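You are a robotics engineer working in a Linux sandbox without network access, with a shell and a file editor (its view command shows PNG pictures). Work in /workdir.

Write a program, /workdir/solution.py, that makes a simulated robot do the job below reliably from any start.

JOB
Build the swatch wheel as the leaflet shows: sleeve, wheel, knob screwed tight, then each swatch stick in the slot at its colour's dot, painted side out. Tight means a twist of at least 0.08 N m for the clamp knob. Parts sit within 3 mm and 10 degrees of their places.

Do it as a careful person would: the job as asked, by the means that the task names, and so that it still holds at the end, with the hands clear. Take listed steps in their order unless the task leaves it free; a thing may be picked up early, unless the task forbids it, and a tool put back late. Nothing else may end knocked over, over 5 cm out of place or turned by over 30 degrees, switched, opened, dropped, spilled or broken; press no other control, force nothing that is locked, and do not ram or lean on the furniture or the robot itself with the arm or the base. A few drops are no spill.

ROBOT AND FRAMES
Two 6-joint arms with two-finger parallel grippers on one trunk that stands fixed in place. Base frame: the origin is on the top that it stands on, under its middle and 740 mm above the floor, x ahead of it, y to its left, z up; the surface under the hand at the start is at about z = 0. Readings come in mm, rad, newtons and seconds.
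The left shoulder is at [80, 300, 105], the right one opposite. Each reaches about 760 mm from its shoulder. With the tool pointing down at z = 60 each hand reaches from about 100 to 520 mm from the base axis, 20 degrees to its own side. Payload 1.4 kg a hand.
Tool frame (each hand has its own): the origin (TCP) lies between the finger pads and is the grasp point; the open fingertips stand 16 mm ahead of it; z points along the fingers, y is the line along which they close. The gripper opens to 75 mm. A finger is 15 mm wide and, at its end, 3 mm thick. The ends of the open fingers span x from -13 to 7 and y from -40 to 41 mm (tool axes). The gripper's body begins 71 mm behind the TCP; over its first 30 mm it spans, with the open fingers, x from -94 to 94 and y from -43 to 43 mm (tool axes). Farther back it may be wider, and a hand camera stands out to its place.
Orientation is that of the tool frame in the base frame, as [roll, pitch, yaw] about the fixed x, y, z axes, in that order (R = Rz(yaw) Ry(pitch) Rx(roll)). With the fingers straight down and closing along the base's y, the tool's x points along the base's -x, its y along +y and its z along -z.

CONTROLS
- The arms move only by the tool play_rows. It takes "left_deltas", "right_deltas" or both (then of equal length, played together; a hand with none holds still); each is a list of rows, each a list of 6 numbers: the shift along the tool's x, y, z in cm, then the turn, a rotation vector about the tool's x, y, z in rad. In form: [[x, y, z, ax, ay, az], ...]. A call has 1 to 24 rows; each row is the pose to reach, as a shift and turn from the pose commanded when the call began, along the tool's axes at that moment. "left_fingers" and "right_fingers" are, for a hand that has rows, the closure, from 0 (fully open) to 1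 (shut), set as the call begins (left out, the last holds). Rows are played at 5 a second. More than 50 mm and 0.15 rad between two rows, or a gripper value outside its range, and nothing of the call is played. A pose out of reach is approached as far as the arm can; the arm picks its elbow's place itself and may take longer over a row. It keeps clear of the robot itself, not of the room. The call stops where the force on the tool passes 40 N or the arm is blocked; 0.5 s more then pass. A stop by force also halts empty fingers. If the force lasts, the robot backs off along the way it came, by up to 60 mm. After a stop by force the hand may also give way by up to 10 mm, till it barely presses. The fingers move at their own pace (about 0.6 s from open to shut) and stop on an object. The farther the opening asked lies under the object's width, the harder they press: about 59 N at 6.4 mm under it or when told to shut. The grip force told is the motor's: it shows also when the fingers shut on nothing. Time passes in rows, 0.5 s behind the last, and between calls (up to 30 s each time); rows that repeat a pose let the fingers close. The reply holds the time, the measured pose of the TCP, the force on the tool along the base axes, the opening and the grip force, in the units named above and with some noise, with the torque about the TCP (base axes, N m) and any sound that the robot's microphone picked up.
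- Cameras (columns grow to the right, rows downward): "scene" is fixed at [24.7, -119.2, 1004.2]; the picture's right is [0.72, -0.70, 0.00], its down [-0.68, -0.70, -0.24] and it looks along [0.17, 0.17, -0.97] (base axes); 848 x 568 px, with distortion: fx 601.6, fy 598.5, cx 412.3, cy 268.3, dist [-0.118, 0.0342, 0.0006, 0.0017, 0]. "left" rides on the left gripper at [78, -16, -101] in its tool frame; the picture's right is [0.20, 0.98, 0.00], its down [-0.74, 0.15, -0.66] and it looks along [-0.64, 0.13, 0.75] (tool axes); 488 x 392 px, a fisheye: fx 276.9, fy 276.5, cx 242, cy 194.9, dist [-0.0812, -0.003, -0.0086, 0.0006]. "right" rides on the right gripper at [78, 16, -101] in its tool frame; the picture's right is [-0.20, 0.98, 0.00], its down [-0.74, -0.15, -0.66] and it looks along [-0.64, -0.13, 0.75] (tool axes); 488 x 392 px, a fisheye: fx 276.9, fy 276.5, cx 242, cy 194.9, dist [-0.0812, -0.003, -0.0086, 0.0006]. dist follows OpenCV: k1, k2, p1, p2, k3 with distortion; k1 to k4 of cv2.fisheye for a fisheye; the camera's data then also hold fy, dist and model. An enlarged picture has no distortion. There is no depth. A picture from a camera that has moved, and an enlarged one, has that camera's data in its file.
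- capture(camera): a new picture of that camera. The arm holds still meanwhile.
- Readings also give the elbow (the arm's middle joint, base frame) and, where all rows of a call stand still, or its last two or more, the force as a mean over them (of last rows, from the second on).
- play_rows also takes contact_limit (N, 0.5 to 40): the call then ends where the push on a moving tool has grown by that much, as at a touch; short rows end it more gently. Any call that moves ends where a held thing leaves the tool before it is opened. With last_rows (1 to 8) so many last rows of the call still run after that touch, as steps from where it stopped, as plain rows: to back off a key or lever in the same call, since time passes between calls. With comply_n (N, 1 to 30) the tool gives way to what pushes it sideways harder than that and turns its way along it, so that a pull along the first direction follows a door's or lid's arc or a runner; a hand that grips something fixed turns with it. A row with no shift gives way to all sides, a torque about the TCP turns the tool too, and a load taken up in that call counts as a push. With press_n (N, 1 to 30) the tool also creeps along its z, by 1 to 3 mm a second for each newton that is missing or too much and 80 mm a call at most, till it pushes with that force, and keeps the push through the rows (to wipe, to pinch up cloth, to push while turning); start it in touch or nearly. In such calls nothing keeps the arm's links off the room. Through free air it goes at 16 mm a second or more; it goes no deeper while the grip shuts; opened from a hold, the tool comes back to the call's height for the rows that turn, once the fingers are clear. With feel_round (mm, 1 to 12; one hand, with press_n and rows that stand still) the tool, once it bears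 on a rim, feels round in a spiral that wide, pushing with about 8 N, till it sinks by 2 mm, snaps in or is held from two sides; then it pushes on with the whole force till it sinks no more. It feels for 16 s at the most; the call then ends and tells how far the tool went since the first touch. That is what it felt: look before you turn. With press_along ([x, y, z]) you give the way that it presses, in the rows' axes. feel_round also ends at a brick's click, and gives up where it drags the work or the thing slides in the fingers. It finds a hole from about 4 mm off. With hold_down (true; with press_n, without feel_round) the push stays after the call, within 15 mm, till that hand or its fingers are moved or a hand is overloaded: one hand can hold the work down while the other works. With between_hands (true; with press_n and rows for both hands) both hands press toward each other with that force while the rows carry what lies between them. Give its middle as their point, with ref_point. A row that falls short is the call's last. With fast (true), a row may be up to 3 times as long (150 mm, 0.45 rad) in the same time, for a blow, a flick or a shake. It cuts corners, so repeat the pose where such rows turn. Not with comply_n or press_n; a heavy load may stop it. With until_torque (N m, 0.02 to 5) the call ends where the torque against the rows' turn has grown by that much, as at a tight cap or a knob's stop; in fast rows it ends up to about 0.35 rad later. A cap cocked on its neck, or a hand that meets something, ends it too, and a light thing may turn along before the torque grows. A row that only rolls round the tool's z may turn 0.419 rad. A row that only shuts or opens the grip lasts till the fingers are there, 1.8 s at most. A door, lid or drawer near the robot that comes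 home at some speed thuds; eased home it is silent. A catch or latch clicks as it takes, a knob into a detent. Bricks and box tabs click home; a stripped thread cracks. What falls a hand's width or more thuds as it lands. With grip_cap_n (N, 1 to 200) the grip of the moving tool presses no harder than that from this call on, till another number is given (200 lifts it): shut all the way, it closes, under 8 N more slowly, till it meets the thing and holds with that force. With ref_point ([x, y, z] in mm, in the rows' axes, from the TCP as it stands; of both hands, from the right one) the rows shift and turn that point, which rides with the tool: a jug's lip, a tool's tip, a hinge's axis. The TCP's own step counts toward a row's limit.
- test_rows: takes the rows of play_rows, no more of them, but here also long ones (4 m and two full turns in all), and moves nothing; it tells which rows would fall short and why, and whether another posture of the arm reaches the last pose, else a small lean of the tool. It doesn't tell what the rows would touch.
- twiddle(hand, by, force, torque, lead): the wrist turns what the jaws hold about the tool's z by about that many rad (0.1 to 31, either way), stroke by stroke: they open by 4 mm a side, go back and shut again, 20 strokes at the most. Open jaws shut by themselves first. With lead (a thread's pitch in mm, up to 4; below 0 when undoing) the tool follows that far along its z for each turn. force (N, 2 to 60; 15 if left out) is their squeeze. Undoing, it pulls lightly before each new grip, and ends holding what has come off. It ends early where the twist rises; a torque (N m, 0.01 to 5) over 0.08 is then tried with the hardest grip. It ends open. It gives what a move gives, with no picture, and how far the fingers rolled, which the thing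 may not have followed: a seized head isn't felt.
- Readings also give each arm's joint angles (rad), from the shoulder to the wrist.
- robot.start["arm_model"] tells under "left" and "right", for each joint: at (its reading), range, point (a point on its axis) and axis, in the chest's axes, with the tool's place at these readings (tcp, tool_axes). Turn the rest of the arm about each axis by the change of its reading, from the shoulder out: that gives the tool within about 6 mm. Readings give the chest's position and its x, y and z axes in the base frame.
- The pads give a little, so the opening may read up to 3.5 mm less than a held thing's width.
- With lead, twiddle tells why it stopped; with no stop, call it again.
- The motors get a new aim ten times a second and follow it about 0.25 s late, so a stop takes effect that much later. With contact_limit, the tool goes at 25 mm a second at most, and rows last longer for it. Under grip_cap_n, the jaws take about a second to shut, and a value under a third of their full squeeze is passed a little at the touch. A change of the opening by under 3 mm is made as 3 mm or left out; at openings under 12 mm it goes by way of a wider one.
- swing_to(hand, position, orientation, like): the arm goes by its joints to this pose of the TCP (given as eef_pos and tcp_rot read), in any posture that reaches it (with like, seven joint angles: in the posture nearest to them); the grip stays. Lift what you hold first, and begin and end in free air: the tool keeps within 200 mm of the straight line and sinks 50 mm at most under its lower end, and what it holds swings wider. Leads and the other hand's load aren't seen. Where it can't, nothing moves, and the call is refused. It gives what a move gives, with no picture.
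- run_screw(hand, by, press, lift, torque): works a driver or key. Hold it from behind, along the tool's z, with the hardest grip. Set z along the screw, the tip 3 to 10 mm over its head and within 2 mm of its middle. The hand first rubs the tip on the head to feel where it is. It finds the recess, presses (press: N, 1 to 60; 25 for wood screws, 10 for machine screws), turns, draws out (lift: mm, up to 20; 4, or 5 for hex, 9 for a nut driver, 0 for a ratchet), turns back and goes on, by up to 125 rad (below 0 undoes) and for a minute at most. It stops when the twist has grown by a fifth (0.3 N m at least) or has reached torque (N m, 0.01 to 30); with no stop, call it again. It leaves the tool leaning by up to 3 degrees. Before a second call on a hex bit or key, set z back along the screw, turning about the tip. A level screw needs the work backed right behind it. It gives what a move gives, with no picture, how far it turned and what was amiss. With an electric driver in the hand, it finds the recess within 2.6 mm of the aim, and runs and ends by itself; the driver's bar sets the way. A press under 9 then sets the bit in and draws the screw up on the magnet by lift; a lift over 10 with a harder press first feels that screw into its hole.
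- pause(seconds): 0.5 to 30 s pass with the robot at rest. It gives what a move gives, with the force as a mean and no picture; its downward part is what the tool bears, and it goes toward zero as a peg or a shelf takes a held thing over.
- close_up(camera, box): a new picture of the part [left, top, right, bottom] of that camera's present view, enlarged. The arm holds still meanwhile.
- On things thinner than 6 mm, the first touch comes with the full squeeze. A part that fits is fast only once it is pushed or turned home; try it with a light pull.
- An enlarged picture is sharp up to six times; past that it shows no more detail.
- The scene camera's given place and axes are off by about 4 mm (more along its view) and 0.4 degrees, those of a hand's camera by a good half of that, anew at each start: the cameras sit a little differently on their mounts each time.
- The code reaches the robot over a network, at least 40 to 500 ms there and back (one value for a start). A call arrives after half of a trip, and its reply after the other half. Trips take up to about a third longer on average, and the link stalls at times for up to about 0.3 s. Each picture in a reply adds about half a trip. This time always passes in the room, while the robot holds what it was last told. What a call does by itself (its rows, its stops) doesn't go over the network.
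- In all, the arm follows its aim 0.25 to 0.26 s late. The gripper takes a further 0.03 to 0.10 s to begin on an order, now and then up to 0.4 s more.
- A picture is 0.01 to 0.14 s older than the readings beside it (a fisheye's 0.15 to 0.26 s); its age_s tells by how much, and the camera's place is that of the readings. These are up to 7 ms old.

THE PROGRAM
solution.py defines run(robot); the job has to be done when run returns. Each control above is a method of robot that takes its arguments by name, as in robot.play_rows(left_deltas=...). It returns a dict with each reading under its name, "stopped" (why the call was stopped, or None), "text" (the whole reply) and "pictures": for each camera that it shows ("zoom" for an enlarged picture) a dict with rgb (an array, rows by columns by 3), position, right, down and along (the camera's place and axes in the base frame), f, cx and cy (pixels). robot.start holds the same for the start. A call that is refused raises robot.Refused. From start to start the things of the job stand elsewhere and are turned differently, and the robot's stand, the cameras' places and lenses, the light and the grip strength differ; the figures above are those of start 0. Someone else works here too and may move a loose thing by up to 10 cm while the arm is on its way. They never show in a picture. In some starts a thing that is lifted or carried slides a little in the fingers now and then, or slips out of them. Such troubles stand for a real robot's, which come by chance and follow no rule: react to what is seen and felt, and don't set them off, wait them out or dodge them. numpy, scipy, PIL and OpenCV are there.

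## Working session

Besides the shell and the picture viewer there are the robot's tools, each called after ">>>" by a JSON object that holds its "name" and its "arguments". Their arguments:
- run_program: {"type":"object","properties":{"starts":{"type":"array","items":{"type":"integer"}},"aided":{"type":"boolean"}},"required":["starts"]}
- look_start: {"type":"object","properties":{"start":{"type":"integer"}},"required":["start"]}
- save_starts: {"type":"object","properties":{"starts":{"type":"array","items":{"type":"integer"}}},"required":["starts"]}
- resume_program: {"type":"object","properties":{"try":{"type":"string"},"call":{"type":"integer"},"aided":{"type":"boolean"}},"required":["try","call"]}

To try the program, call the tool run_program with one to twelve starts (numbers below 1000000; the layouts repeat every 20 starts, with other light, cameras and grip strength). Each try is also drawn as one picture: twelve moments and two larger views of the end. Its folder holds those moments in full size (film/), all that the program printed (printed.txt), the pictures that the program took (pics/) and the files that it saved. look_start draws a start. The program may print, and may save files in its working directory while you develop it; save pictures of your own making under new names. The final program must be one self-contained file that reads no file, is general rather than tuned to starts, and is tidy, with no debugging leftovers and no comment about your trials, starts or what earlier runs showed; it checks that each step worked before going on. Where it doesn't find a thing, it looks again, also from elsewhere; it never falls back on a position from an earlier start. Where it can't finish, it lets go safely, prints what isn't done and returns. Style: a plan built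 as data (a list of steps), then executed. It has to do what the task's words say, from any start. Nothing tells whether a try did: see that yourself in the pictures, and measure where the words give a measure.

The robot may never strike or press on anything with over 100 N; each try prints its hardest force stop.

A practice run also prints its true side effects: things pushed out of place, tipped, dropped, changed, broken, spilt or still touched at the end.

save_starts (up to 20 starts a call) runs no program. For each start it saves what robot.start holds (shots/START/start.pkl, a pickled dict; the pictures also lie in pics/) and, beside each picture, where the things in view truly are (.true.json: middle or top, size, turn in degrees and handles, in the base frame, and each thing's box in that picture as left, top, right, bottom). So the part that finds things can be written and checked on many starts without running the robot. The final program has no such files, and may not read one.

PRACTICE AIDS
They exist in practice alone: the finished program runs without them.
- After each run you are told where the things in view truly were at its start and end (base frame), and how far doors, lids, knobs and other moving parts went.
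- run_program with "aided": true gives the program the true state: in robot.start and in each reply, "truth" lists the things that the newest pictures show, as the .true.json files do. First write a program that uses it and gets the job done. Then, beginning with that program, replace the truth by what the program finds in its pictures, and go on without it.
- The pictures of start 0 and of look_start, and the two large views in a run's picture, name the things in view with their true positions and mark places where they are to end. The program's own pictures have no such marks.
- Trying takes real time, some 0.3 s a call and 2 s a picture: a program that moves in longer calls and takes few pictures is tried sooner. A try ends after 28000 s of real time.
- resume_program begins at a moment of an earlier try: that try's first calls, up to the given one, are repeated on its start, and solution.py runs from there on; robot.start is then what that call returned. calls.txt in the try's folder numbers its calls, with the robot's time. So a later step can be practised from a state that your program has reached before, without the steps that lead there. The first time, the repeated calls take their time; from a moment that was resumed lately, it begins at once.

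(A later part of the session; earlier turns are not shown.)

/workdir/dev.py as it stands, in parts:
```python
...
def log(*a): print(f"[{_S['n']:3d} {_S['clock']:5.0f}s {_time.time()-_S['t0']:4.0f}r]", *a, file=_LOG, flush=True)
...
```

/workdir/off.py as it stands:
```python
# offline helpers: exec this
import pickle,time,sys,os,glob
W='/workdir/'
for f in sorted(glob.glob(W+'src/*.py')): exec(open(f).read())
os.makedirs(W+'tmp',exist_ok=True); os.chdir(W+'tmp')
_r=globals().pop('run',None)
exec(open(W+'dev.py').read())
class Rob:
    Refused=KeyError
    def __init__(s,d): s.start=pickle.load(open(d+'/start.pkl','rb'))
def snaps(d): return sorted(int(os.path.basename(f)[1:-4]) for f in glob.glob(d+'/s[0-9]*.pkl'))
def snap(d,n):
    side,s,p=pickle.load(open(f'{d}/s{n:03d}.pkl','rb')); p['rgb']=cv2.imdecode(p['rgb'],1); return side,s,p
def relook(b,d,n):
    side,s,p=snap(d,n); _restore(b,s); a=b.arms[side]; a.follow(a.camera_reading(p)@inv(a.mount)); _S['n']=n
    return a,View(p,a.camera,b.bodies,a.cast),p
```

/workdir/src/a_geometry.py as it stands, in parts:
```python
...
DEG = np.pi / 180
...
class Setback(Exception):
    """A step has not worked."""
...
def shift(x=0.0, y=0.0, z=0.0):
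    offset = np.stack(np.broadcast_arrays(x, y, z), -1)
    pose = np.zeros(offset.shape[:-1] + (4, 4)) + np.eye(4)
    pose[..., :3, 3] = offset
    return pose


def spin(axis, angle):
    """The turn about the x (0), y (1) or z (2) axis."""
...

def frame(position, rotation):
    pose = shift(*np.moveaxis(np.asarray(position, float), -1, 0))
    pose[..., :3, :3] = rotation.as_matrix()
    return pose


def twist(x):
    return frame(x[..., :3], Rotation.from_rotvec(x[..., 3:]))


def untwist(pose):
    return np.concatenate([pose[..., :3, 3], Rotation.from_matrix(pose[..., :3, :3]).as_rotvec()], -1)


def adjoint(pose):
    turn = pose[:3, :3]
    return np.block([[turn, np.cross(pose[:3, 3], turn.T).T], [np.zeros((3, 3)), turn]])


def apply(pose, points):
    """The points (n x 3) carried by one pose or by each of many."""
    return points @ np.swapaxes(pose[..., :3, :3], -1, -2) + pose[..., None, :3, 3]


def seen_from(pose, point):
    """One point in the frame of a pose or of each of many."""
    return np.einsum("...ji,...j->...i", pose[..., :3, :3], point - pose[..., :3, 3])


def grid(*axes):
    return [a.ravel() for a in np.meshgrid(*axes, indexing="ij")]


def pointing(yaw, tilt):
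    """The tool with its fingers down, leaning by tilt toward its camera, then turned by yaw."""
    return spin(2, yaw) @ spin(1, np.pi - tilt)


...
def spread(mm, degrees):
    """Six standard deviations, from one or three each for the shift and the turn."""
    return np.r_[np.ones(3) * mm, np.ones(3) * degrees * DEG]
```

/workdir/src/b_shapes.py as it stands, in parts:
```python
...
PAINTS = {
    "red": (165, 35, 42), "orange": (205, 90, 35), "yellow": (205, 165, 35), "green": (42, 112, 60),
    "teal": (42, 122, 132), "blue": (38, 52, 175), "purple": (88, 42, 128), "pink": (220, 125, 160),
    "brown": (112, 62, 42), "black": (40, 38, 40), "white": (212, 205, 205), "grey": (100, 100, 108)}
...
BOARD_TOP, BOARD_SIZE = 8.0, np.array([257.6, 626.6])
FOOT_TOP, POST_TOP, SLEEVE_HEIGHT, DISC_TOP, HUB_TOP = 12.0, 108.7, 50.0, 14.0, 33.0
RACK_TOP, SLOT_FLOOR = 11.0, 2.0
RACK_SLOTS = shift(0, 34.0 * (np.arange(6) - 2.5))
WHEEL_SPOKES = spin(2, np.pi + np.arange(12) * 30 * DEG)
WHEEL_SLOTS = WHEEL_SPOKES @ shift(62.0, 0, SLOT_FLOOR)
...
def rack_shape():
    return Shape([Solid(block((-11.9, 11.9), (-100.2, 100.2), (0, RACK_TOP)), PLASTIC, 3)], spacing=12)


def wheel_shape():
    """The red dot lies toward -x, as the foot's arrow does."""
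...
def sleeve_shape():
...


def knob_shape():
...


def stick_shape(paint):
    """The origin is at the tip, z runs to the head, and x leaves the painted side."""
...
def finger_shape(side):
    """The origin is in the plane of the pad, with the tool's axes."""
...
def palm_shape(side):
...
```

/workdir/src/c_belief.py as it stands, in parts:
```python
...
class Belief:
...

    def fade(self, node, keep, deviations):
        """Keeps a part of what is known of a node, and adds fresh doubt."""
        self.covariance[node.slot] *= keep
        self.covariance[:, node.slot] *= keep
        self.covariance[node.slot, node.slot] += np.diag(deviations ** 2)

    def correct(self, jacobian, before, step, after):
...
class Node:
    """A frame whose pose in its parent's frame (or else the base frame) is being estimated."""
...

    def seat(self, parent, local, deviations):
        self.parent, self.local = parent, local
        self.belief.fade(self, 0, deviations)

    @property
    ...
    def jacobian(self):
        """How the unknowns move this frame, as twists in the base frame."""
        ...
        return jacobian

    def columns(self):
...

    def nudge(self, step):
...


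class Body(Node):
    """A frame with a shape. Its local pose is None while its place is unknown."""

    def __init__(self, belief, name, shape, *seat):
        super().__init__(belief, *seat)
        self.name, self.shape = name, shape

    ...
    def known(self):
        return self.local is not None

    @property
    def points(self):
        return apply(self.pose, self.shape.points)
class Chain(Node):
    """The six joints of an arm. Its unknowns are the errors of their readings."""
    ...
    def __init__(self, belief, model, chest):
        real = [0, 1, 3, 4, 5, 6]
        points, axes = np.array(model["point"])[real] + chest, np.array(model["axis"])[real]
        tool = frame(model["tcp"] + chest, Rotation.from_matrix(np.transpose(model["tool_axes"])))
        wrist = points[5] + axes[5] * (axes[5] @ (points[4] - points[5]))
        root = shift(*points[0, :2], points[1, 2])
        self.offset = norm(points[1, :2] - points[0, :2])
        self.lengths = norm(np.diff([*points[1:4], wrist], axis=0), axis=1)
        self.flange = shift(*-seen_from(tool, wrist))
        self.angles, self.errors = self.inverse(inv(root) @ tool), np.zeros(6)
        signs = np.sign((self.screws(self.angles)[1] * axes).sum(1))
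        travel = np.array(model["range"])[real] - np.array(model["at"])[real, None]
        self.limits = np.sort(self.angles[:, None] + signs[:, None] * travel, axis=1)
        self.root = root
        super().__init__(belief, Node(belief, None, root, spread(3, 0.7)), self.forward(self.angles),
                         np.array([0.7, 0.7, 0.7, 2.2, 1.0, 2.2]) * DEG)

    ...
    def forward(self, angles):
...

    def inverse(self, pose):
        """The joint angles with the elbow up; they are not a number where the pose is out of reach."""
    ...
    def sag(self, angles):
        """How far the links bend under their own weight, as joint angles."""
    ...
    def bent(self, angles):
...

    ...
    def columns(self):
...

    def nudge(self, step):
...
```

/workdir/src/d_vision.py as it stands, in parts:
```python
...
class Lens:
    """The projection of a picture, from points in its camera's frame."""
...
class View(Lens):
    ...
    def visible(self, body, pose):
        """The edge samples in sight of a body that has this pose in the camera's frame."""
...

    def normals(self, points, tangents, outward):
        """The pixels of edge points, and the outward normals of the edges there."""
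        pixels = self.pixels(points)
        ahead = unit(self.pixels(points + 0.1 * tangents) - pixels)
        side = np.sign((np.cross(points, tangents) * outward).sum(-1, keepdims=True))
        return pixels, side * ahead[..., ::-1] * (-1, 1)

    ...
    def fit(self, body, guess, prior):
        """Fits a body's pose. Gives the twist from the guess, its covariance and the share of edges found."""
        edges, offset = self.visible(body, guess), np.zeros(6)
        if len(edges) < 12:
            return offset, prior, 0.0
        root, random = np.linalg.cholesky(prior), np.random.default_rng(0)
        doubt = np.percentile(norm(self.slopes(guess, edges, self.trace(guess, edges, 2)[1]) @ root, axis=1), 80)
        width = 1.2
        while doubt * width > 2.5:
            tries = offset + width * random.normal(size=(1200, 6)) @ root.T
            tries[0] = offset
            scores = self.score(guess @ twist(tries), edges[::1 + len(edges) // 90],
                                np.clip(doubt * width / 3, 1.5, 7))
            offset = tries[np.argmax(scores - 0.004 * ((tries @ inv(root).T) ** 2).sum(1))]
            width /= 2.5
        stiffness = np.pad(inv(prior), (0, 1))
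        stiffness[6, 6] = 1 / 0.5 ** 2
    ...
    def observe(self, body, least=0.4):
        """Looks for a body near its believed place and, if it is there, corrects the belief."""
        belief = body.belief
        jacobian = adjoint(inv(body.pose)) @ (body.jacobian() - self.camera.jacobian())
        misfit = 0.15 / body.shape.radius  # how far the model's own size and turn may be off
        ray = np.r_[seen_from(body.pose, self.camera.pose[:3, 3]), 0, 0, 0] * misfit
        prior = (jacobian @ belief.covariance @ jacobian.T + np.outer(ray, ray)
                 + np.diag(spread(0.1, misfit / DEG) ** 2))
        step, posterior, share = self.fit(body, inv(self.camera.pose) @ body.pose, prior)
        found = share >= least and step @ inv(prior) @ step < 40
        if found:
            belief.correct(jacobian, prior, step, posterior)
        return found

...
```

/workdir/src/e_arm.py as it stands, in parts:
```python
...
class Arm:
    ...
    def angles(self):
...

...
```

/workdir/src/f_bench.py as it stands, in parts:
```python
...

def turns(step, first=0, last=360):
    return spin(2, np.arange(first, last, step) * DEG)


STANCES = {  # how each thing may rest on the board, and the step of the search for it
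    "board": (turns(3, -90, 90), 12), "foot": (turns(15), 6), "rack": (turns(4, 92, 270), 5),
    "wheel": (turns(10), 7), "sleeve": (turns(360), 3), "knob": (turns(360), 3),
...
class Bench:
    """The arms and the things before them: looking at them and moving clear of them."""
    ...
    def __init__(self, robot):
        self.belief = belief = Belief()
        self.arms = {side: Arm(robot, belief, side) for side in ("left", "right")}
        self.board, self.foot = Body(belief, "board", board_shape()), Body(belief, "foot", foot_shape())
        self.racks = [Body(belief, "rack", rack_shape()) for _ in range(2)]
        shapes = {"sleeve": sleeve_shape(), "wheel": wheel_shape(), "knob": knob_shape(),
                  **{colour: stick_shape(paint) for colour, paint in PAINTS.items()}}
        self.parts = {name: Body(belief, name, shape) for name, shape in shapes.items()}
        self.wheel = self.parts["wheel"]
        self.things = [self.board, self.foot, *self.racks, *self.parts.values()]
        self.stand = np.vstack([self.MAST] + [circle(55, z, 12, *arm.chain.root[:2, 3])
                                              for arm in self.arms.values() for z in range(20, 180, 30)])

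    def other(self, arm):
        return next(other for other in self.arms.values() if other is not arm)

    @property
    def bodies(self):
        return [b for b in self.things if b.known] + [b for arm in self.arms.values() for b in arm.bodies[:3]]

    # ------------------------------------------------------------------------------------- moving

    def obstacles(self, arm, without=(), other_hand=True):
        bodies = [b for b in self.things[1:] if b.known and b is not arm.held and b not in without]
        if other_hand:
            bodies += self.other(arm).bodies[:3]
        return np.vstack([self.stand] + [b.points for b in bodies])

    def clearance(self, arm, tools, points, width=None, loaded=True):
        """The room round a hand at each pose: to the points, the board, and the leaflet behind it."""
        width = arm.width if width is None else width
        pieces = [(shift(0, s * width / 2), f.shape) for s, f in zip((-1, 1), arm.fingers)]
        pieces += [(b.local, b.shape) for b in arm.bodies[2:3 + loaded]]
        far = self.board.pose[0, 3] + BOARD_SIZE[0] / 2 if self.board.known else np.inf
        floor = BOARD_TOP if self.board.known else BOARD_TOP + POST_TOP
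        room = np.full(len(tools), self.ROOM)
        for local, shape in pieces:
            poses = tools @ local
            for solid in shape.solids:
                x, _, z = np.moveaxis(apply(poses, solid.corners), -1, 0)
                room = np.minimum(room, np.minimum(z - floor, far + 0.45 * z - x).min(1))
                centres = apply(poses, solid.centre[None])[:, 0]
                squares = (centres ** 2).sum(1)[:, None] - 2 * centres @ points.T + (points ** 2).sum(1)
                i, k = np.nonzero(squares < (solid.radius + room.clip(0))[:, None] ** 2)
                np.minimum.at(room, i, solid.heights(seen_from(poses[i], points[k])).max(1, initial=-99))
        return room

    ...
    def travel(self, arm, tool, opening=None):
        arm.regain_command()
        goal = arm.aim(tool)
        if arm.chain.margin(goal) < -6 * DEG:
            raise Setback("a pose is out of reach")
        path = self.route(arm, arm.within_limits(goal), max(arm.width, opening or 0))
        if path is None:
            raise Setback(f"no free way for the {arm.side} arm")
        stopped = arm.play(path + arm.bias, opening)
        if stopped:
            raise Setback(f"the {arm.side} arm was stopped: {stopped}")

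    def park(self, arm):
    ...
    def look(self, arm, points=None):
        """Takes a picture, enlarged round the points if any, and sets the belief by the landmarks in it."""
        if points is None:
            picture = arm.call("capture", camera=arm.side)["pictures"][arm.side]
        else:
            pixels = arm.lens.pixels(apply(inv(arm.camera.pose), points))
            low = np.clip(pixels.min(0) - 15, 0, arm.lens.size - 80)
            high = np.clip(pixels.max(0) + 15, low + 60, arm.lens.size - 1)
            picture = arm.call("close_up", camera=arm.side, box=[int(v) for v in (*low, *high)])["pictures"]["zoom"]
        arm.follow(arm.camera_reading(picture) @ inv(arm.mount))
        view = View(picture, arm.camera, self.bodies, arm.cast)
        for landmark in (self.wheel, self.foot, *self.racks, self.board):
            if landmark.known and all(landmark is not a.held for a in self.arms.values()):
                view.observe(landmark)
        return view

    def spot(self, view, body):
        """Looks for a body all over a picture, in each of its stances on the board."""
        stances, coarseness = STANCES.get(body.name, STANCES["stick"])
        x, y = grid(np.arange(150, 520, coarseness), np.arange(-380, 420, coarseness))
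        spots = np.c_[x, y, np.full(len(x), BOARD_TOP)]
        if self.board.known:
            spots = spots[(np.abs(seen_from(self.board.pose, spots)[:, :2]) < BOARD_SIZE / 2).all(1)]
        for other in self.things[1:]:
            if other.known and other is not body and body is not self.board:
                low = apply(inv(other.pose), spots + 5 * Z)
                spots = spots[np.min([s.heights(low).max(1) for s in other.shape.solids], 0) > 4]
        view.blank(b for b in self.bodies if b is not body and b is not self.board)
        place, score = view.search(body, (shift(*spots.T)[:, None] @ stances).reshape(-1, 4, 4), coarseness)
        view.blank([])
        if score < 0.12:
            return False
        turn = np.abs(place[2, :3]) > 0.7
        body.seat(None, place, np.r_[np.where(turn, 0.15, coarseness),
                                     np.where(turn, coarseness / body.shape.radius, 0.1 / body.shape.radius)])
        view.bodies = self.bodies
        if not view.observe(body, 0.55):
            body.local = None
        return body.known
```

```bash
cd /workdir && cat > an4.py <<'E'
exec(open('/workdir/off.py').read())
for d in (W+'runs/010_start5',W+'runs/010_start12'):
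    b=Bench(Rob(d)); J=[l.split(']',1)[1].split()[1:3] for l in open(d+'/log.txt') if '] J ' in l]
    ns=snaps(d)[2:]; out={}
    for (j,dd),n in zip(J,ns):
        a,v,p=relook(b,d,n); j=int(j)
        T=inv(a.camera.pose)@b.wheel.pose
        st,post,sh=v.fit(b.wheel,T,np.diag(spread(3,1)**2)); T=T@twist(st)
        st,post,sh=v.fit(b.wheel,T,np.diag(spread(.4,.4)**2)); T=T@twist(st)
        G=inv(a.camera.pose)@b.wheel.pose; e=untwist(inv(G)@T)
        if not out: e0=e
        c=-(adjoint(inv(b.wheel.pose))@a.chain.columns())[:,j]; I=inv(post)
        if j not in out: e0=e
        x=(c@I@(e-e0))/(c@I@c)
        out.setdefault(j,[]).append((float(dd),np.degrees(a.angles[j]),np.degrees(x),sh))
    for j,r in out.items():
        r=np.array(r); print('j',j+1,'cmd',r[:,0]); print('   read',r[:,1]-r[0,1]+0); print('   err ',r[:,2],r[:,3].min().round(2))
E
python3 an4.py; grep -h "miss\|settle" runs/010_start*/log.txt | cut -c18-120 | head -70
```

```text
j 1 cmd [ 2.    1.5   1.25  1.    0.75  0.5   0.   -1.   -0.5  -0.25  0.    0.25  0.5   1.  ]
   read [ 0.   -0.28 -0.28 -0.22 -0.36 -0.79 -0.93 -2.1  -1.82 -1.79 -1.77 -1.45 -1.28 -0.95]
   err  [0.   0.29 0.32 0.3  0.42 0.53 0.4  0.5  0.21 0.15 0.15 0.12 0.13 0.08] 0.97
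j 2 cmd [ 2.5  1.4  1.   0.  -2.  -0.9 -0.5  0.5]
   read [ 0.   -0.05 -0.14 -1.28 -2.99 -2.95 -2.66 -2.08]
   err  [ 0.    0.16  0.13  0.16  0.18  0.1  -0.04  0.01] 0.96
j 3 cmd [ 2.5  1.4  1.   0.  -2.  -0.9 -0.5  0.5]
   read [ 0.   -0.49 -0.87 -2.47 -3.93 -3.87 -3.56 -2.15]
   err  [0.   0.18 0.14 0.17 0.24 0.19 0.16 0.15] 0.96
j 4 cmd [ 2.5  1.4  1.   0.  -2.  -0.9 -0.5  0.5]
   read [ 0.   -0.19 -0.8  -1.36 -3.55 -3.02 -2.61 -1.82]
   err  [0.   0.04 0.07 0.05 0.16 0.05 0.02 0.02] 0.97
j 5 cmd [ 2.5  1.4  1.   0.  -2.  -0.9 -0.5  0.5]
   read [ 0.   -0.51 -0.47 -1.32 -3.42 -3.12 -3.08 -1.95]
   err  [0.   0.51 0.34 0.4  0.52 0.31 0.02 0.13] 0.97
j 6 cmd [ 2.5  1.4  1.   0.  -2.  -0.9 -0.5  0.5]
   read [ 0.   -0.06 -0.17 -1.5  -3.49 -3.23 -2.46 -1.68]
   err  [ 0.   -0.03 -0.19  0.01  0.   -0.39 -0.52 -0.49] 0.96
j 1 cmd [ 2.    1.5   1.25  1.    0.75  0.5   0.   -1.   -0.5  -0.25  0.    0.25  0.5   1.  ]
   read [ 0.   -0.28 -0.43 -0.47 -0.59 -0.86 -1.42 -2.13 -1.99 -1.82 -1.78 -1.77 -1.43 -0.93]
   err  [ 0.    0.22  0.26  0.28  0.32  0.3   0.32  0.27  0.13 -0.03 -0.06  0.   -0.04  0.04] 0.98
j 2 cmd [ 2.5  1.4  1.   0.  -2.  -0.9 -0.5  0.5]
   read [ 0.   -0.16 -0.32 -1.22 -3.33 -3.29 -2.8  -2.11]
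   err  [0.   0.07 0.15 0.18 0.24 0.15 0.12 0.14] 0.98
j 3 cmd [ 2.5  1.4  1.   0.  -2.  -0.9 -0.5  0.5]
   read [ 0.   -0.03 -0.5  -1.37 -3.21 -2.94 -2.78 -1.67]
   err  [ 0.    0.03  0.06  0.05  0.1  -0.02  0.05  0.05] 0.97
j 4 cmd [ 2.5  1.4  1.   0.  -2.  -0.9 -0.5  0.5]
   read [ 0.   -0.48 -0.57 -1.81 -3.56 -3.21 -2.88 -1.66]
   err  [ 0.    0.09  0.    0.25  0.24  0.06  0.03 -0.41] 0.98
j 5 cmd [ 2.5  1.4  1.   0.  -2.  -0.9 -0.5  0.5]
   read [ 0.   -0.25 -0.88 -1.42 -3.53 -3.   -3.04 -1.83]
   err  [ 0.    0.25  0.1   0.33  0.4  -0.06  0.17  0.15] 0.98
j 6 cmd [ 2.5  1.4  1.   0.  -2.  -0.9 -0.5  0.5]
   read [ 0.   -0.23 -0.42 -1.72 -3.76 -3.54 -3.46 -2.3 ]
   err  [ 0.    0.03  0.06 -0.02  0.35 -0.05  0.09  0.23] 0.98
] settle
]       miss [-1.02  0.14 -1.46] [-0.04  0.16  0.09] bias [-0.  0. -3.  1. -1.  1.]
]       miss [0.04 0.31 0.55] [-0.05  0.05 -0.14] bias [-1.  0. -2.  0. -2. -1.]
] settle
]       miss [-0.66 -0.01 -0.23] [ 0.18 -0.02 -0.14] bias [ 0.  1. -3.  0. -0. -1.]
]       miss [-0.15  0.09  0.2 ] [-0.22  0.    0.22] bias [-1.  2. -4.  0. -2. -0.]
] settle
]       miss [ 0.33  0.53 -0.28] [0.07 0.21 0.23] bias [-2. -0. -2. -1. -1.  1.]
]       miss [-0.02 -0.67  0.11] [ 0.06 -0.01 -0.28] bias [-1. -0. -1. -1. -1. -1.]
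]       miss [-0.36  0.64 -0.79] [0.07 0.21 0.12] bias [-1. -1. -2. -2. -1. -0.]
]       miss [-0.41 -0.76 -0.39] [-0.05 -0.01 -0.14] bias [-0. -1. -3. -1. -1. -0.]
] settle
]       miss [1.07 0.59 0.31] [ 0.05 -0.19  0.17] bias [-1. -1. -2.  0. -0.  0.]
]       miss [ 0.25 -0.7   0.1 ] [-0.16 -0.   -0.17] bias [-1. -2. -2.  1. -2. -1.]
]       miss [0.57 0.4  0.09] [ 0.28 -0.15  0.18] bias [-0. -2. -1.  1.  1.  1.]
]       miss [0.36 0.1  0.1 ] [-0.05 -0.01 -0.03] bias [-1. -2. -1.  1.  1.  0.]
] settle
]       miss [-1.16  0.35  0.39] [0.01 0.16 0.1 ] bias [-1. -1. -1. -1.  1.  1.]
]       miss [-1.05 -0.34 -0.92] [ 0.09  0.38 -0.11] bias [ 0. -3. -1. -3.  1.  1.]
]       miss [ 0.44  0.44 -0.19] [ 0.06 -0.02  0.12] bias [-1. -4. -1. -2.  1.  1.]
]       miss [ 0.1  -0.56  0.5 ] [-0.06 -0.24 -0.2 ] bias [ 0. -2. -1. -1.  1.  0.]
] settle
]       miss [-0.02  0.36  0.19] [-0.   -0.18 -0.01] bias [-0. -0. -3.  0.  1. -0.]
] settle
]       miss [-0.22 -0.06  0.14] [-0.34 -0.1   0.01] bias [-1.  2. -4.  2. -2. -1.]
] settle
]       miss [-0.25  0.03  0.15] [ 0.17 -0.02 -0.08] bias [-0.  2. -4.  1. -0. -1.]
] settle
]       miss [ 0.11 -0.7  -0.85] [-0.21  0.17  0.05] bias [-1.  0. -4.  2. -2. -0.]
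]       miss [-0.4  -0.01 -0.06] [ 0.01  0.1  -0.01] bias [-1.  0. -4.  1. -2. -0.]
] settle
]       miss [ 1.33 -0.12 -0.52] [ 0.34 -0.03 -0.15] bias [ 1. -3. -2.  2.  1. -1.]
]       miss [-0.04  0.59 -0.42] [0.07 0.1  0.18] bias [ 0. -4. -2.  2.  1. -0.]
]       miss [-0.28 -0.51 -0.03] [ 0.01 -0.01 -0.01] bias [ 1. -3. -3.  2.  1.  1.]
]       miss [ 0.05  0.79 -0.11] [-0.05 -0.01  0.15] bias [-0. -3. -3.  2.  1.  1.]
] settle
]       miss [-1.07  0.7  -0.87] [ 0.22  0.21 -0.15] bias [ 0.  0. -2. -1.  1. -1.]
]       miss [ 0.01 -0.31 -0.44] [-0.09  0.17  0.28] bias [-0. -1. -1. -1.  0.  1.]
] settle
]       miss [-0.26  1.08 -0.67] [0.19 0.08 0.06] bias [-1. -1. -2. -1.  1.  0.]
]       miss [-0.25 -0.43  0.05] [-0.31  0.05 -0.07] bias [-1. -1. -3. -0. -1. -0.]
] settle
]       miss [1.81 0.06 1.14] [-0.18 -0.34  0.12] bias [-3. -1. -1.  1. -2. -0.]
]       miss [-1.36  0.02 -0.22] [ 0.27  0.21 -0.13] bias [-1. -1. -1. -1. -0. -0.]
]       miss [-0.18 -0.01  0.  ] [-0.22  0.06  0.02] bias [-2. -0. -2. -1. -2. -1.]
] settle
]       miss [-1.04  0.52 -1.27] [ 0.08  0.18 -0.08] bias [-2.  0. -4. -0. -3. -2.]
]       miss [ 1.87 -0.35  2.01] [-0.05 -0.23  0.04] bias [-3. -1.  1. -2. -2. -2.]
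]       miss [0.47 0.07 1.07] [-0.01 -0.    0.06] bias [-3. -2.  4. -4. -2. -2.]
]       miss [-0.86  0.53 -1.87] [0.09 0.17 0.15] bias [-3. -2.  0. -2. -2. -1.]
] settle
]       miss [ 0.87 -0.08  0.23] [-0.07 -0.22 -0.14] bias [-4. -1.  0. -0. -2. -2.]
]       miss [-1.03 -0.65  0.18] [0.09 0.07 0.03] bias [-2. -1. -0. -2. -1.  0.]
]       miss [ 0.37  0.13 -0.53] [-0.1   0.07 -0.24] bias [-3. -2. -0. -1. -3. -3.]
] settle
]       miss [-0.44 -0.12 -0.06] [ 0.1  -0.04 -0.09] bias [-2. -1. -1. -0. -2. -3.]
] settle
]       miss [-0.18 -0.61  0.74] [-0.04  0.06  0.17] bias [-1. -1.  1. -3. -2. -0.]
]       miss [ 0.31 -0.21  0.53] [-0.03 -0.05  0.17] bias [-1. -1.  2. -3. -2.  1.]
] settle
]       miss [-1.45  0.27 -0.63] [-0.02 -0.05  0.06] bias [-1.  2. -2. -1. -1.  2.]
]       miss [-1.15  0.84 -0.31] [-0.04  0.02 -0.11] bias [-1.  4. -6. -1. -2.  0.]
]       miss [ 0.45  0.26 -0.93] [ 0.08  0.03 -0.08] bias [-2.  3. -6.  1. -2. -1.]
]       miss [ 0.15 -0.26  0.55] [-0.03  0.07  0.12] bias [-2.  2. -4. -1. -2.  0.]
] settle
]       miss [ 0.93  0.37 -0.24] [ 0.17  0.09 -0.05] bias [-2. -0. -2. -2. -1. -1.]
]       miss [-0.56 -0.7  -0.27] [ 0.08 -0.03 -0.2 ] bias [-0.  0. -3. -1. -0. -1.]
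]       miss [-0.48  0.46  0.07] [-0.05  0.18  0.06] bias [-1.  0. -3. -3. -1. -1.]
]       miss [-0.16 -0.7  -0.08] [ 0.08 -0.09 -0.2 ] bias [ 0.  0. -3. -2. -1. -1.]
] settle
```

```bash
cd /workdir && python3 - <<'E'
import re
def sub(path, a, b, n=1):
    s=open(path).read(); assert a in s, (path,a); open(path,'w').write(s.replace(a,b,n))
p='src/c_belief.py'
sub(p,'''    def fade(self, node, keep, deviations):
        """Keeps a part of what is known of a node, and adds fresh doubt."""
        self.covariance[node.slot] *= keep
        self.covariance[:, node.slot] *= keep
        self.covariance[node.slot, node.slot] += np.diag(deviations ** 2)
''','''    def fade(self, node, keep, deviations, about=np.eye(4)):
        """Keeps a part of what is known of a node, and adds fresh doubt about a frame in it."""
        root = adjoint(about) * deviations
        self.covariance[node.slot] *= keep
        self.covariance[:, node.slot] *= keep
        self.covariance[node.slot, node.slot] += root @ root.T
''')
sub(p,'''    def seat(self, parent, local, deviations):
        self.parent, self.local = parent, local
        self.belief.fade(self, 0, deviations)
''','''    def attach(self, parent, local, deviations, about=np.eye(4)):
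        self.parent, self.local = parent, local
        self.belief.fade(self, 0, deviations, about)

    def doubt(self, deviations, about=np.eye(4)):
        self.belief.fade(self, 1, deviations, about)
''')
sub(p,'''    def __init__(self, belief, name, shape, *seat):
        super().__init__(belief, *seat)''','''    def __init__(self, belief, name, shape, *place):
        super().__init__(belief, *place)''')
sub(p,'''        return self.local is not None

    @property
    def points''','''        return self.local is not None and getattr(self.parent, "known", True)

    @property
    def points''')
sub(p,'np.array([0.7, 0.7, 0.7, 2.2, 1.0, 2.2]) * DEG)','np.array([0.7, 0.7, 0.9, 2.2, 1.2, 4.0]) * DEG)')
sub(p,'root, spread(3, 0.7))','root, spread(4.5, 0.8))')
E
cat > src/e_arm.py <<'E'

# --------------------------------------------------------------------------------------------- arm

class Arm:
    """One arm. Poses given to it are true ones; it makes up for its errors, friction and backlash."""

    SLACK = spread(0.7, 0.15)  # what the model of the joints leaves unexplained
    FRICTION = np.array([5, 8, 9.5, 7, 6.5, 5.5]) * 1e-3  # how far each motor trails its command
    BACKLASH = np.array([3, 1, 0.9, 1.2, 3, 3]) * 1e-3  # how far each link trails its motor
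    SCATTER = 1.5e-3  # of where a joint comes to rest
    SUBSETS = np.stack(grid(*[(0, 1)] * 6), 1)
    FULL_WIDTH = 75.0

    def __init__(self, robot, belief, side):
        self.robot, self.belief, self.side = robot, belief, side
        start, picture = robot.start, robot.start["pictures"][side]
        self.chain = Chain(belief, start["arm_model"][side], np.array(start["chest position"]))
        self.tool = Node(belief, self.chain, np.eye(4), self.SLACK)
        self.mount = inv(self.tool_reading(start)) @ self.camera_reading(picture)
        self.camera = Node(belief, self.tool, self.mount, spread(2, 0.25))
        self.lens, self.cast = Lens(picture), np.ones(3)
        self.fingers = [Body(belief, "finger", finger_shape(s), self.tool) for s in (-1, 1)]
        self.palm = Body(belief, "palm", palm_shape(-np.sign(self.mount[1, 3])), self.tool, np.eye(4))
        self.sent, self.bias, self.held, self.opening = None, np.zeros(6), None, self.FULL_WIDTH
        self.take_readings(start)

    def tool_reading(self, reply):
        return frame(reply[f"{self.side}_eef_pos"], Rotation.from_euler("xyz", reply[f"{self.side}_tcp_rot"]))

    @staticmethod
    def camera_reading(picture):
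        axes = np.c_[picture["right"], picture["down"], picture["along"]]
        return frame(picture["position"], Rotation.from_matrix(axes))

    @property
    def angles(self):
        return self.chain.angles

    @property
    def bodies(self):
        return [*self.fingers, self.palm] + ([self.held] if self.held else [])

    def follow(self, reading, commands=()):
        """Takes in a reading of the tool's pose, reached by these commands. The links trail the motors."""
        self.motors, angles = self.chain.inverse(inv(self.chain.root) @ reading), self.angles
        loose = self.FRICTION + self.BACKLASH + 3 * self.SCATTER
        for command in commands:
            angles = np.clip(angles, command - self.bias - loose, command - self.bias + loose)
        angles = np.clip(angles, self.motors - self.BACKLASH, self.motors + self.BACKLASH)
        keep = np.exp(-norm(angles - self.angles) / 0.4 - 0.01)
        self.tool.local = twist(keep * untwist(self.tool.local))
        self.belief.fade(self.tool, keep, self.SLACK * np.sqrt(1 - keep ** 2))
        self.chain.angles = angles
        self.chain.nudge(0)

    def take_readings(self, reply, commands=()):
        self.follow(self.tool_reading(reply), commands)
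        self.width = reply[f"{self.side}_width"]
        for side, finger in zip((-1, 1), self.fingers):
            finger.attach(self.tool, shift(0, side * self.width / 2), spread((0.1, 0.3, 0.1), 0.02))

    def call(self, control, commands=(), **arguments):
        try:
            reply = getattr(self.robot, control)(**arguments)
        except self.robot.Refused as refusal:
            raise Setback(f"{control} was refused: {refusal}") from refusal
        if "clock" in reply:
            self.take_readings(reply, () if reply["stopped"] else commands)
        return reply

    def aim(self, tools):
        """The joint angles at which the tool truly has these poses."""
        angles = self.chain.inverse(inv(self.chain.parent.pose) @ tools @ inv(self.tool.local)) - self.chain.errors
        return angles - self.chain.sag(angles)

    def tools(self, angles):
        """The true poses of the tool at these joint angles."""
        return self.chain.parent.pose @ self.chain.forward(self.chain.bent(angles)) @ self.tool.local

    def within_limits(self, angles):
        return np.clip(angles, self.chain.limits[:, 0] + 0.003, self.chain.limits[:, 1] - 0.003)

    def play(self, commands, opening=None, **options):
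        """Plays rows through these joint commands."""
        if opening is not None:
            self.opening = opening
        for first in range(0, len(commands), 24):
            angles = self.within_limits(commands[first:first + 24])
            origin = self.chain.forward(self.motors if self.sent is None else self.sent)
            rows = untwist(inv(origin) @ self.chain.forward(angles)) / (10, 10, 10, 1, 1, 1)
            reply = self.call("play_rows", angles, **options, **{
                f"{self.side}_deltas": rows.tolist(), f"{self.side}_fingers": 1 - self.opening / self.FULL_WIDTH})
            if reply["stopped"]:
                self.sent = None
                raise Setback(f"the {self.side} arm was stopped: {reply['stopped']}")
            if self.sent is not None:
                self.sent = angles[-1]

    def regain_command(self):
        """After a stop the commanded pose is not known; in free air a swing on the spot sets it anew."""
        if self.sent is None:
            angles = np.clip(self.motors, self.chain.limits[:, 0] + 0.01, self.chain.limits[:, 1] - 0.01)
            pose = self.chain.root @ self.chain.forward(angles)
            self.call("swing_to", hand=self.side, position=pose[:3, 3].tolist(),
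                      orientation=Rotation.from_matrix(pose[:3, :3]).as_euler("xyz").tolist())
            self.sent = angles

    def set_fingers(self, opening, **options):
        """Opens or shuts the fingers with the arm's joints eased."""
        here = self.motors if self.sent is None else self.angles + self.bias
        self.play(np.tile(here, (5, 1)), opening, **options)

    def steer(self, path, free):
        """Takes the links through these angles. In free air it learns how far the load drags them."""
        path = self.within_limits(path)
        pull = (self.FRICTION + self.BACKLASH) * np.clip((path[-1] - self.angles) / 0.001, -1, 1)
        self.play(path + self.bias + pull)
        if free and self.sent is not None:
            miss = np.clip(path[-1] - self.angles, -0.02, 0.02)
            self.bias = self.bias + miss * np.interp(np.abs(miss), (0.002, 0.01), (0.25, 0.9))

    def glide(self, goal, step=5.0, free=True):
        """Moves straight to a pose, step mm a row."""
        way = untwist(inv(self.tool.pose) @ goal)
        count = int(max(2, np.ceil(norm(way[:3]) / step), np.ceil(norm(way[3:]) / 0.05)))
        path = self.aim(self.tool.pose @ twist(way * np.linspace(0, 1, count + 1)[1:, None]))
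        if not np.isfinite(path).all():
            raise Setback("a pose is out of reach")
        self.steer(path, free)

    def trim(self, goal, point, free=True):
        """Nears a pose with only those joints that gain more at a point of the tool than they scatter."""
        centre = shift(*apply(self.tool.pose, point[None])[0])
        tolerances = spread((1, 1, 2.2), (1.8, 1.8, 2.5))
        miss = untwist(inv(centre) @ goal @ inv(self.tool.pose) @ centre) / tolerances
        slopes = adjoint(inv(centre)) @ self.chain.columns() / tolerances[:, None] * self.SUBSETS[:, None]
        steps = (self.within_limits(self.angles + np.linalg.pinv(slopes) @ miss) - self.angles) * self.SUBSETS
        left = np.einsum("sij,sj->si", slopes, steps) - miss
        best = np.argmin((left ** 2).sum(1) + self.SCATTER ** 2 * (slopes ** 2).sum((1, 2)))
        if best:
            self.steer(self.angles + np.linspace(0, steps[best], 4)[1:], free)
        return best > 0

    def settle(self, goal, point, tries=5):
        """Comes as near to a pose as the joints allow, judged at a point of the tool."""
        if norm(untwist(inv(self.tool.pose) @ goal) / spread(4, 2.5)) > 1:
            self.glide(goal)
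        for _ in range(tries):
            if not self.trim(goal, point):
                break
E
cat > src/f0_parts.py <<'E'

# ------------------------------------------------------------------------------------------- parts

Grip = namedtuple("Grip", "pose width opening cost")  # the tool in the part's frame


class Seat(namedtuple("Seat", "parent local depth")):
    """A place for a part, and how far the part has to be lowered into it."""

    def pose(self, height=0.0):
        return self.parent.pose @ self.local @ shift(0, 0, height)


def grips(yaws, tilts, liked, tips, width, opening, cost=0.0, pad=8.0):
    """Grips from above, with the fingertips at a height and the last pad mm of them round the axis."""
    return [Grip(shift(0, 0, tips + pad * np.cos(tilt * DEG) + 6 * abs(np.sin(tilt * DEG)))
                 @ pointing(yaw * DEG, tilt * DEG) @ shift(0, 0, pad - 16), width, opening,
                 cost + ((tilt - liked) / 50) ** 2) for yaw in yaws for tilt in tilts]


class Part(Body):
    """A loose part. Its spins are the turns that leave it as it is."""

    def __init__(self, belief, name, shape, ways, spins=turns(360)):
        super().__init__(belief, name, shape)
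        self.grips, self.spins, self.seat = ways, spins, None

    def rest(self, seat):
        self.seat = seat
        self.attach(seat.parent, seat.local, spread(0.5, 2))


def make_parts(belief):
    stick_grips = (grips((90, 270), range(-16, 41, 8), 16, 47, 3, 22, pad=14)
                   + grips((0, 180), range(-16, 41, 8), 16, 49, 16, 32, 0.6, 12))
    parts = [Part(belief, "sleeve", sleeve_shape(), grips([0], range(15, 50, 10), 30, 25, 20, 50), turns(15)),
             Part(belief, "wheel", wheel_shape(), grips(range(0, 360, 15), range(0, 30, 8), 8, DISC_TOP + 3, 31, 60)),
             Part(belief, "knob", knob_shape(), grips([0], [0], 0, 3.5, 28, 56), turns(15)),
             *(Part(belief, colour, stick_shape(paint), stick_grips) for colour, paint in PAINTS.items())]
    return {part.name: part for part in parts}
E
python3 - <<'E'
def sub(path, a, b, n=1):
    s=open(path).read(); assert a in s, (path,a); open(path,'w').write(s.replace(a,b,n))
import os
os.chdir('/workdir')
os.rename('src/f_bench.py','src/f1_bench.py')
p='src/f1_bench.py'
sub(p,'''def turns(step, first=0, last=360):
    return spin(2, np.arange(first, last, step) * DEG)


''','')
sub('src/a_geometry.py','''def frame(position''','''def turns(step, first=0, last=360):
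    return spin(2, np.arange(first, last, step) * DEG)


def frame(position''')
sub(p,''' "rack": (turns(4, 92, 270), 5),''','')
sub(p,'''        self.racks = [Body(belief, "rack", rack_shape()) for _ in range(2)]
        shapes = {"sleeve": sleeve_shape(), "wheel": wheel_shape(), "knob": knob_shape(),
                  **{colour: stick_shape(paint) for colour, paint in PAINTS.items()}}
        self.parts = {name: Body(belief, name, shape) for name, shape in shapes.items()}
        self.wheel = self.parts["wheel"]
''','''        self.racks = [Body(belief, "rack", rack_shape(), self.board, place, spread(1, 0.3)) for place in RACKS]
        self.parts = make_parts(belief)
        self.wheel, self.sticks = self.parts["wheel"], [self.parts[colour] for colour in PAINTS]
        self.rack_seats = [Seat(rack, slot, RACK_TOP) for rack in self.racks for slot in RACK_SLOTS]
        self.wheel_seats = [Seat(self.wheel, slot, DISC_TOP - SLOT_FLOOR) for slot in WHEEL_SLOTS]
''')
sub('src/b_shapes.py','RACK_SLOTS = ','RACKS = shift(-103, np.array([207, -207])) @ spin(2, np.pi)  # on the board\nRACK_SLOTS = ')
sub(p,'''        floor = BOARD_TOP if self.board.known else BOARD_TOP + POST_TOP
''','''        floor = BOARD_TOP - 5 if self.foot.known else BOARD_TOP + POST_TOP
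''')
sub(p,'''        stopped = arm.play(path + arm.bias, opening)
        if stopped:
            raise Setback(f"the {arm.side} arm was stopped: {stopped}")
''','''        arm.play(path + arm.bias, opening)
''')
sub(p,'''        for landmark in (self.wheel, self.foot, *self.racks, self.board):
            if landmark.known and all(landmark is not a.held for a in self.arms.values()):
                view.observe(landmark)
        return view
''','''        landmarks = [b for b in (self.wheel, self.foot, *self.racks) if b.known and not self.holder(b)]
        found = False
        for landmark in sorted(landmarks, key=view.extent, reverse=True):
            if view.extent(landmark) > 60:
                seen = view.observe(landmark)
                if not (seen or found) and view.extent(landmark) > 200:
                    arm.tool.doubt(3 * arm.SLACK)
                    seen = view.observe(landmark, 0.5)
                found |= seen
        if self.board.known and points is None:
            view.observe(self.board, 0.6)
        return view
''')
sub(p,'''    @property
    def bodies(self):
        return [b for b in self.things''','''    def holder(self, part):
        return next((arm for arm in self.arms.values() if arm.held is part), None)

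    @property
    def bodies(self):
        return [b for b in self.things''')
sub(p,'body.seat(None, place','body.attach(None, place')
p='src/d_vision.py'
sub(p,'''    def normals(self''','''    def extent(self, body):
        """About how many pixels of a body's edges are in sight."""
        pose = inv(self.camera.pose) @ body.pose
        pixels = self.pixels(apply(pose, self.visible(body, pose)[:, 0]))
        return 8 * len(np.unique(pixels // 8, axis=0))

    def normals(self''')
sub(p,'''        width = 1.2
''','''        width = 1.6
''')
sub(p,'''        misfit = 0.15 / body.shape.radius  # how far the model's own size and turn may be off
        ray = np.r_[seen_from(body.pose, self.camera.pose[:3, 3]), 0, 0, 0] * misfit
        prior = (jacobian @ belief.covariance @ jacobian.T + np.outer(ray, ray)
                 + np.diag(spread(0.1, misfit / DEG) ** 2))
''','''        misfit = max(0.2 / body.shape.radius, 0.003)  # how far the model's own size and turn may be off
        ray = np.r_[seen_from(body.pose, self.camera.pose[:3, 3]), 0, 0, 0] * misfit
        prior = (jacobian @ belief.covariance @ jacobian.T + np.outer(ray, ray)
                 + np.diag(spread(0.7 * misfit * body.shape.radius, misfit / DEG) ** 2))
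''')
E
cat > src/g0_planner.py <<'E'

# ----------------------------------------------------------------------------------------- planner

HOVER = 32.0  # how far above its goal a hand stops to look


class Planner:
    """Chooses arm and grip for a part, and where to set it down between if no one grip will do."""

    LEG = 1.6  # the cost of carrying a part once more

    def __init__(self, bench):
        self.bench, self.arms = bench, list(bench.arms.values())

    def effort(self, arm, part, seat, ways):
        """For each of a part's spins in a seat and each grip: how hard it is to work there."""
        tools = (seat.pose() @ part.spins[:, None] @ np.array([g.pose for g in ways])).reshape(-1, 4, 4)
        openings = np.tile([g.opening for g in ways], len(part.spins))
        margin = np.min([arm.chain.margin(arm.aim(shift(0, 0, h) @ tools)) for h in (0, seat.depth + 12)], 0) / DEG
        points = self.bench.obstacles(arm, [part], other_hand=False)
        points = points[norm(points - seat.pose()[:3, 3], axis=1) < 300]
        room = np.zeros(len(tools))
        for opening in set(openings[margin > 1]):
            k = np.nonzero((margin > 1) & (openings == opening))[0]
            raised = shift(0, 0, np.linspace(0, seat.depth + 20, 3))[:, None] @ tools[k]
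            room[k] = self.bench.clearance(arm, raised.reshape(-1, 4, 4), points, opening, False).reshape(3, -1).min(0)
        cost = 2.5 / np.maximum(margin, 1) + 3 / np.maximum(room, 0.5)
        return np.where(room > 0.5, cost, np.inf).reshape(len(part.spins), -1)

    def table(self, part, seat):
        """The least effort in a seat, for each arm and grip."""
        return np.array([self.effort(arm, part, seat, part.grips).min(0) for arm in self.arms])

    def spare_seats(self, part):
        """Where a part may wait: a stick either way round in a free slot, others on the board."""
        bench = self.bench
        if part in bench.sticks:
            taken = [stick.pose[:3, 3] for stick in bench.sticks if stick.known and stick is not part]
            free = [seat for seat in bench.rack_seats + bench.wheel_seats
                    if norm(taken - seat.pose()[:3, 3], axis=1).min() > 8]
            return [seat._replace(local=seat.local @ turn) for seat in free for turn in turns(180)]
        radius = norm(part.shape.points[:, :2], axis=1).max()
        points = bench.obstacles(self.arms[0], [part], other_hand=False)
        spots = [spot for spot in shift(*grid(np.arange(-60, 61, 40), np.arange(-240, 241, 60)))
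                 if (np.abs(spot[:2, 3]) + radius < BOARD_SIZE / 2).all()
                 and norm((points - (bench.board.pose @ spot)[:3, 3])[:, :2], axis=1).min() > radius + 20]
        return [Seat(bench.board, spot @ turn, 0.0) for spot in spots for turn in turns(360 if len(part.spins) > 1 else 60)]

    def prospects(self, part, goal, spare):
        """The seats to go by, the goal first, with their tables and the cost of going on from each."""
        seats = [goal] + (self.spare_seats(part) if spare else [])
        tables = np.array([self.table(part, seat) for seat in seats])
        liking = np.array([g.cost for g in part.grips])
        legs = (tables[:, None] + tables + liking).min((2, 3)) + self.LEG
        values = np.r_[0, np.full(len(seats) - 1, np.inf)]
        for _ in range(2):
            values = np.minimum(values, (legs + values).min(1))
        return seats, tables + liking, values

    def choose_grip(self, part, goal):
        """The arm, the spin of the part and the grip with which to take it from where it is."""
        here = Seat(part, np.eye(4), part.seat.depth if part.seat else 0.0)
        efforts = np.array([self.effort(arm, part, here, part.grips) for arm in self.arms])
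        for spare in (False, True):
            _, tables, values = self.prospects(part, goal, spare)
            costs = efforts + (tables + values[:, None, None]).min(0)[:, None]
            if costs.min() < 1.8 * self.LEG:
                break
        if not np.isfinite(costs.min()):
            raise Setback(f"no grip on the {part.name} leads to its place")
        arm, turn, grip = np.unravel_index(np.argmin(costs), costs.shape)
        return self.arms[arm], part.spins[turn], part.grips[grip]

    def choose_seat(self, arm, part, goal):
        """Where to take a part as it now lies in the hand, and its spin there."""
        grip = part.grip._replace(pose=inv(part.local))
        for spare in (False, True):
            seats, _, values = self.prospects(part, goal, True) if spare else ([goal], None, np.zeros(1))
            costs = np.array([self.effort(arm, part, seat, [grip])[:, 0] for seat in seats]) + values[:, None]
            if costs.min() < 1.8 * self.LEG:
                break
        if not np.isfinite(costs.min()):
            raise Setback(f"nowhere to put the {part.name}")
        seat, turn = np.unravel_index(np.argmin(costs), costs.shape)
        return seats[seat], part.spins[turn]
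E
git init -q 2>/dev/null; git mv -k src/g_job.py src/h_job.py 2>/dev/null; mv src/g_job.py src/h_job.py; ls src
```

```text
a_geometry.py
b_shapes.py
c_belief.py
d_vision.py
e_arm.py
f0_parts.py
f1_bench.py
g0_planner.py
h_job.py
```

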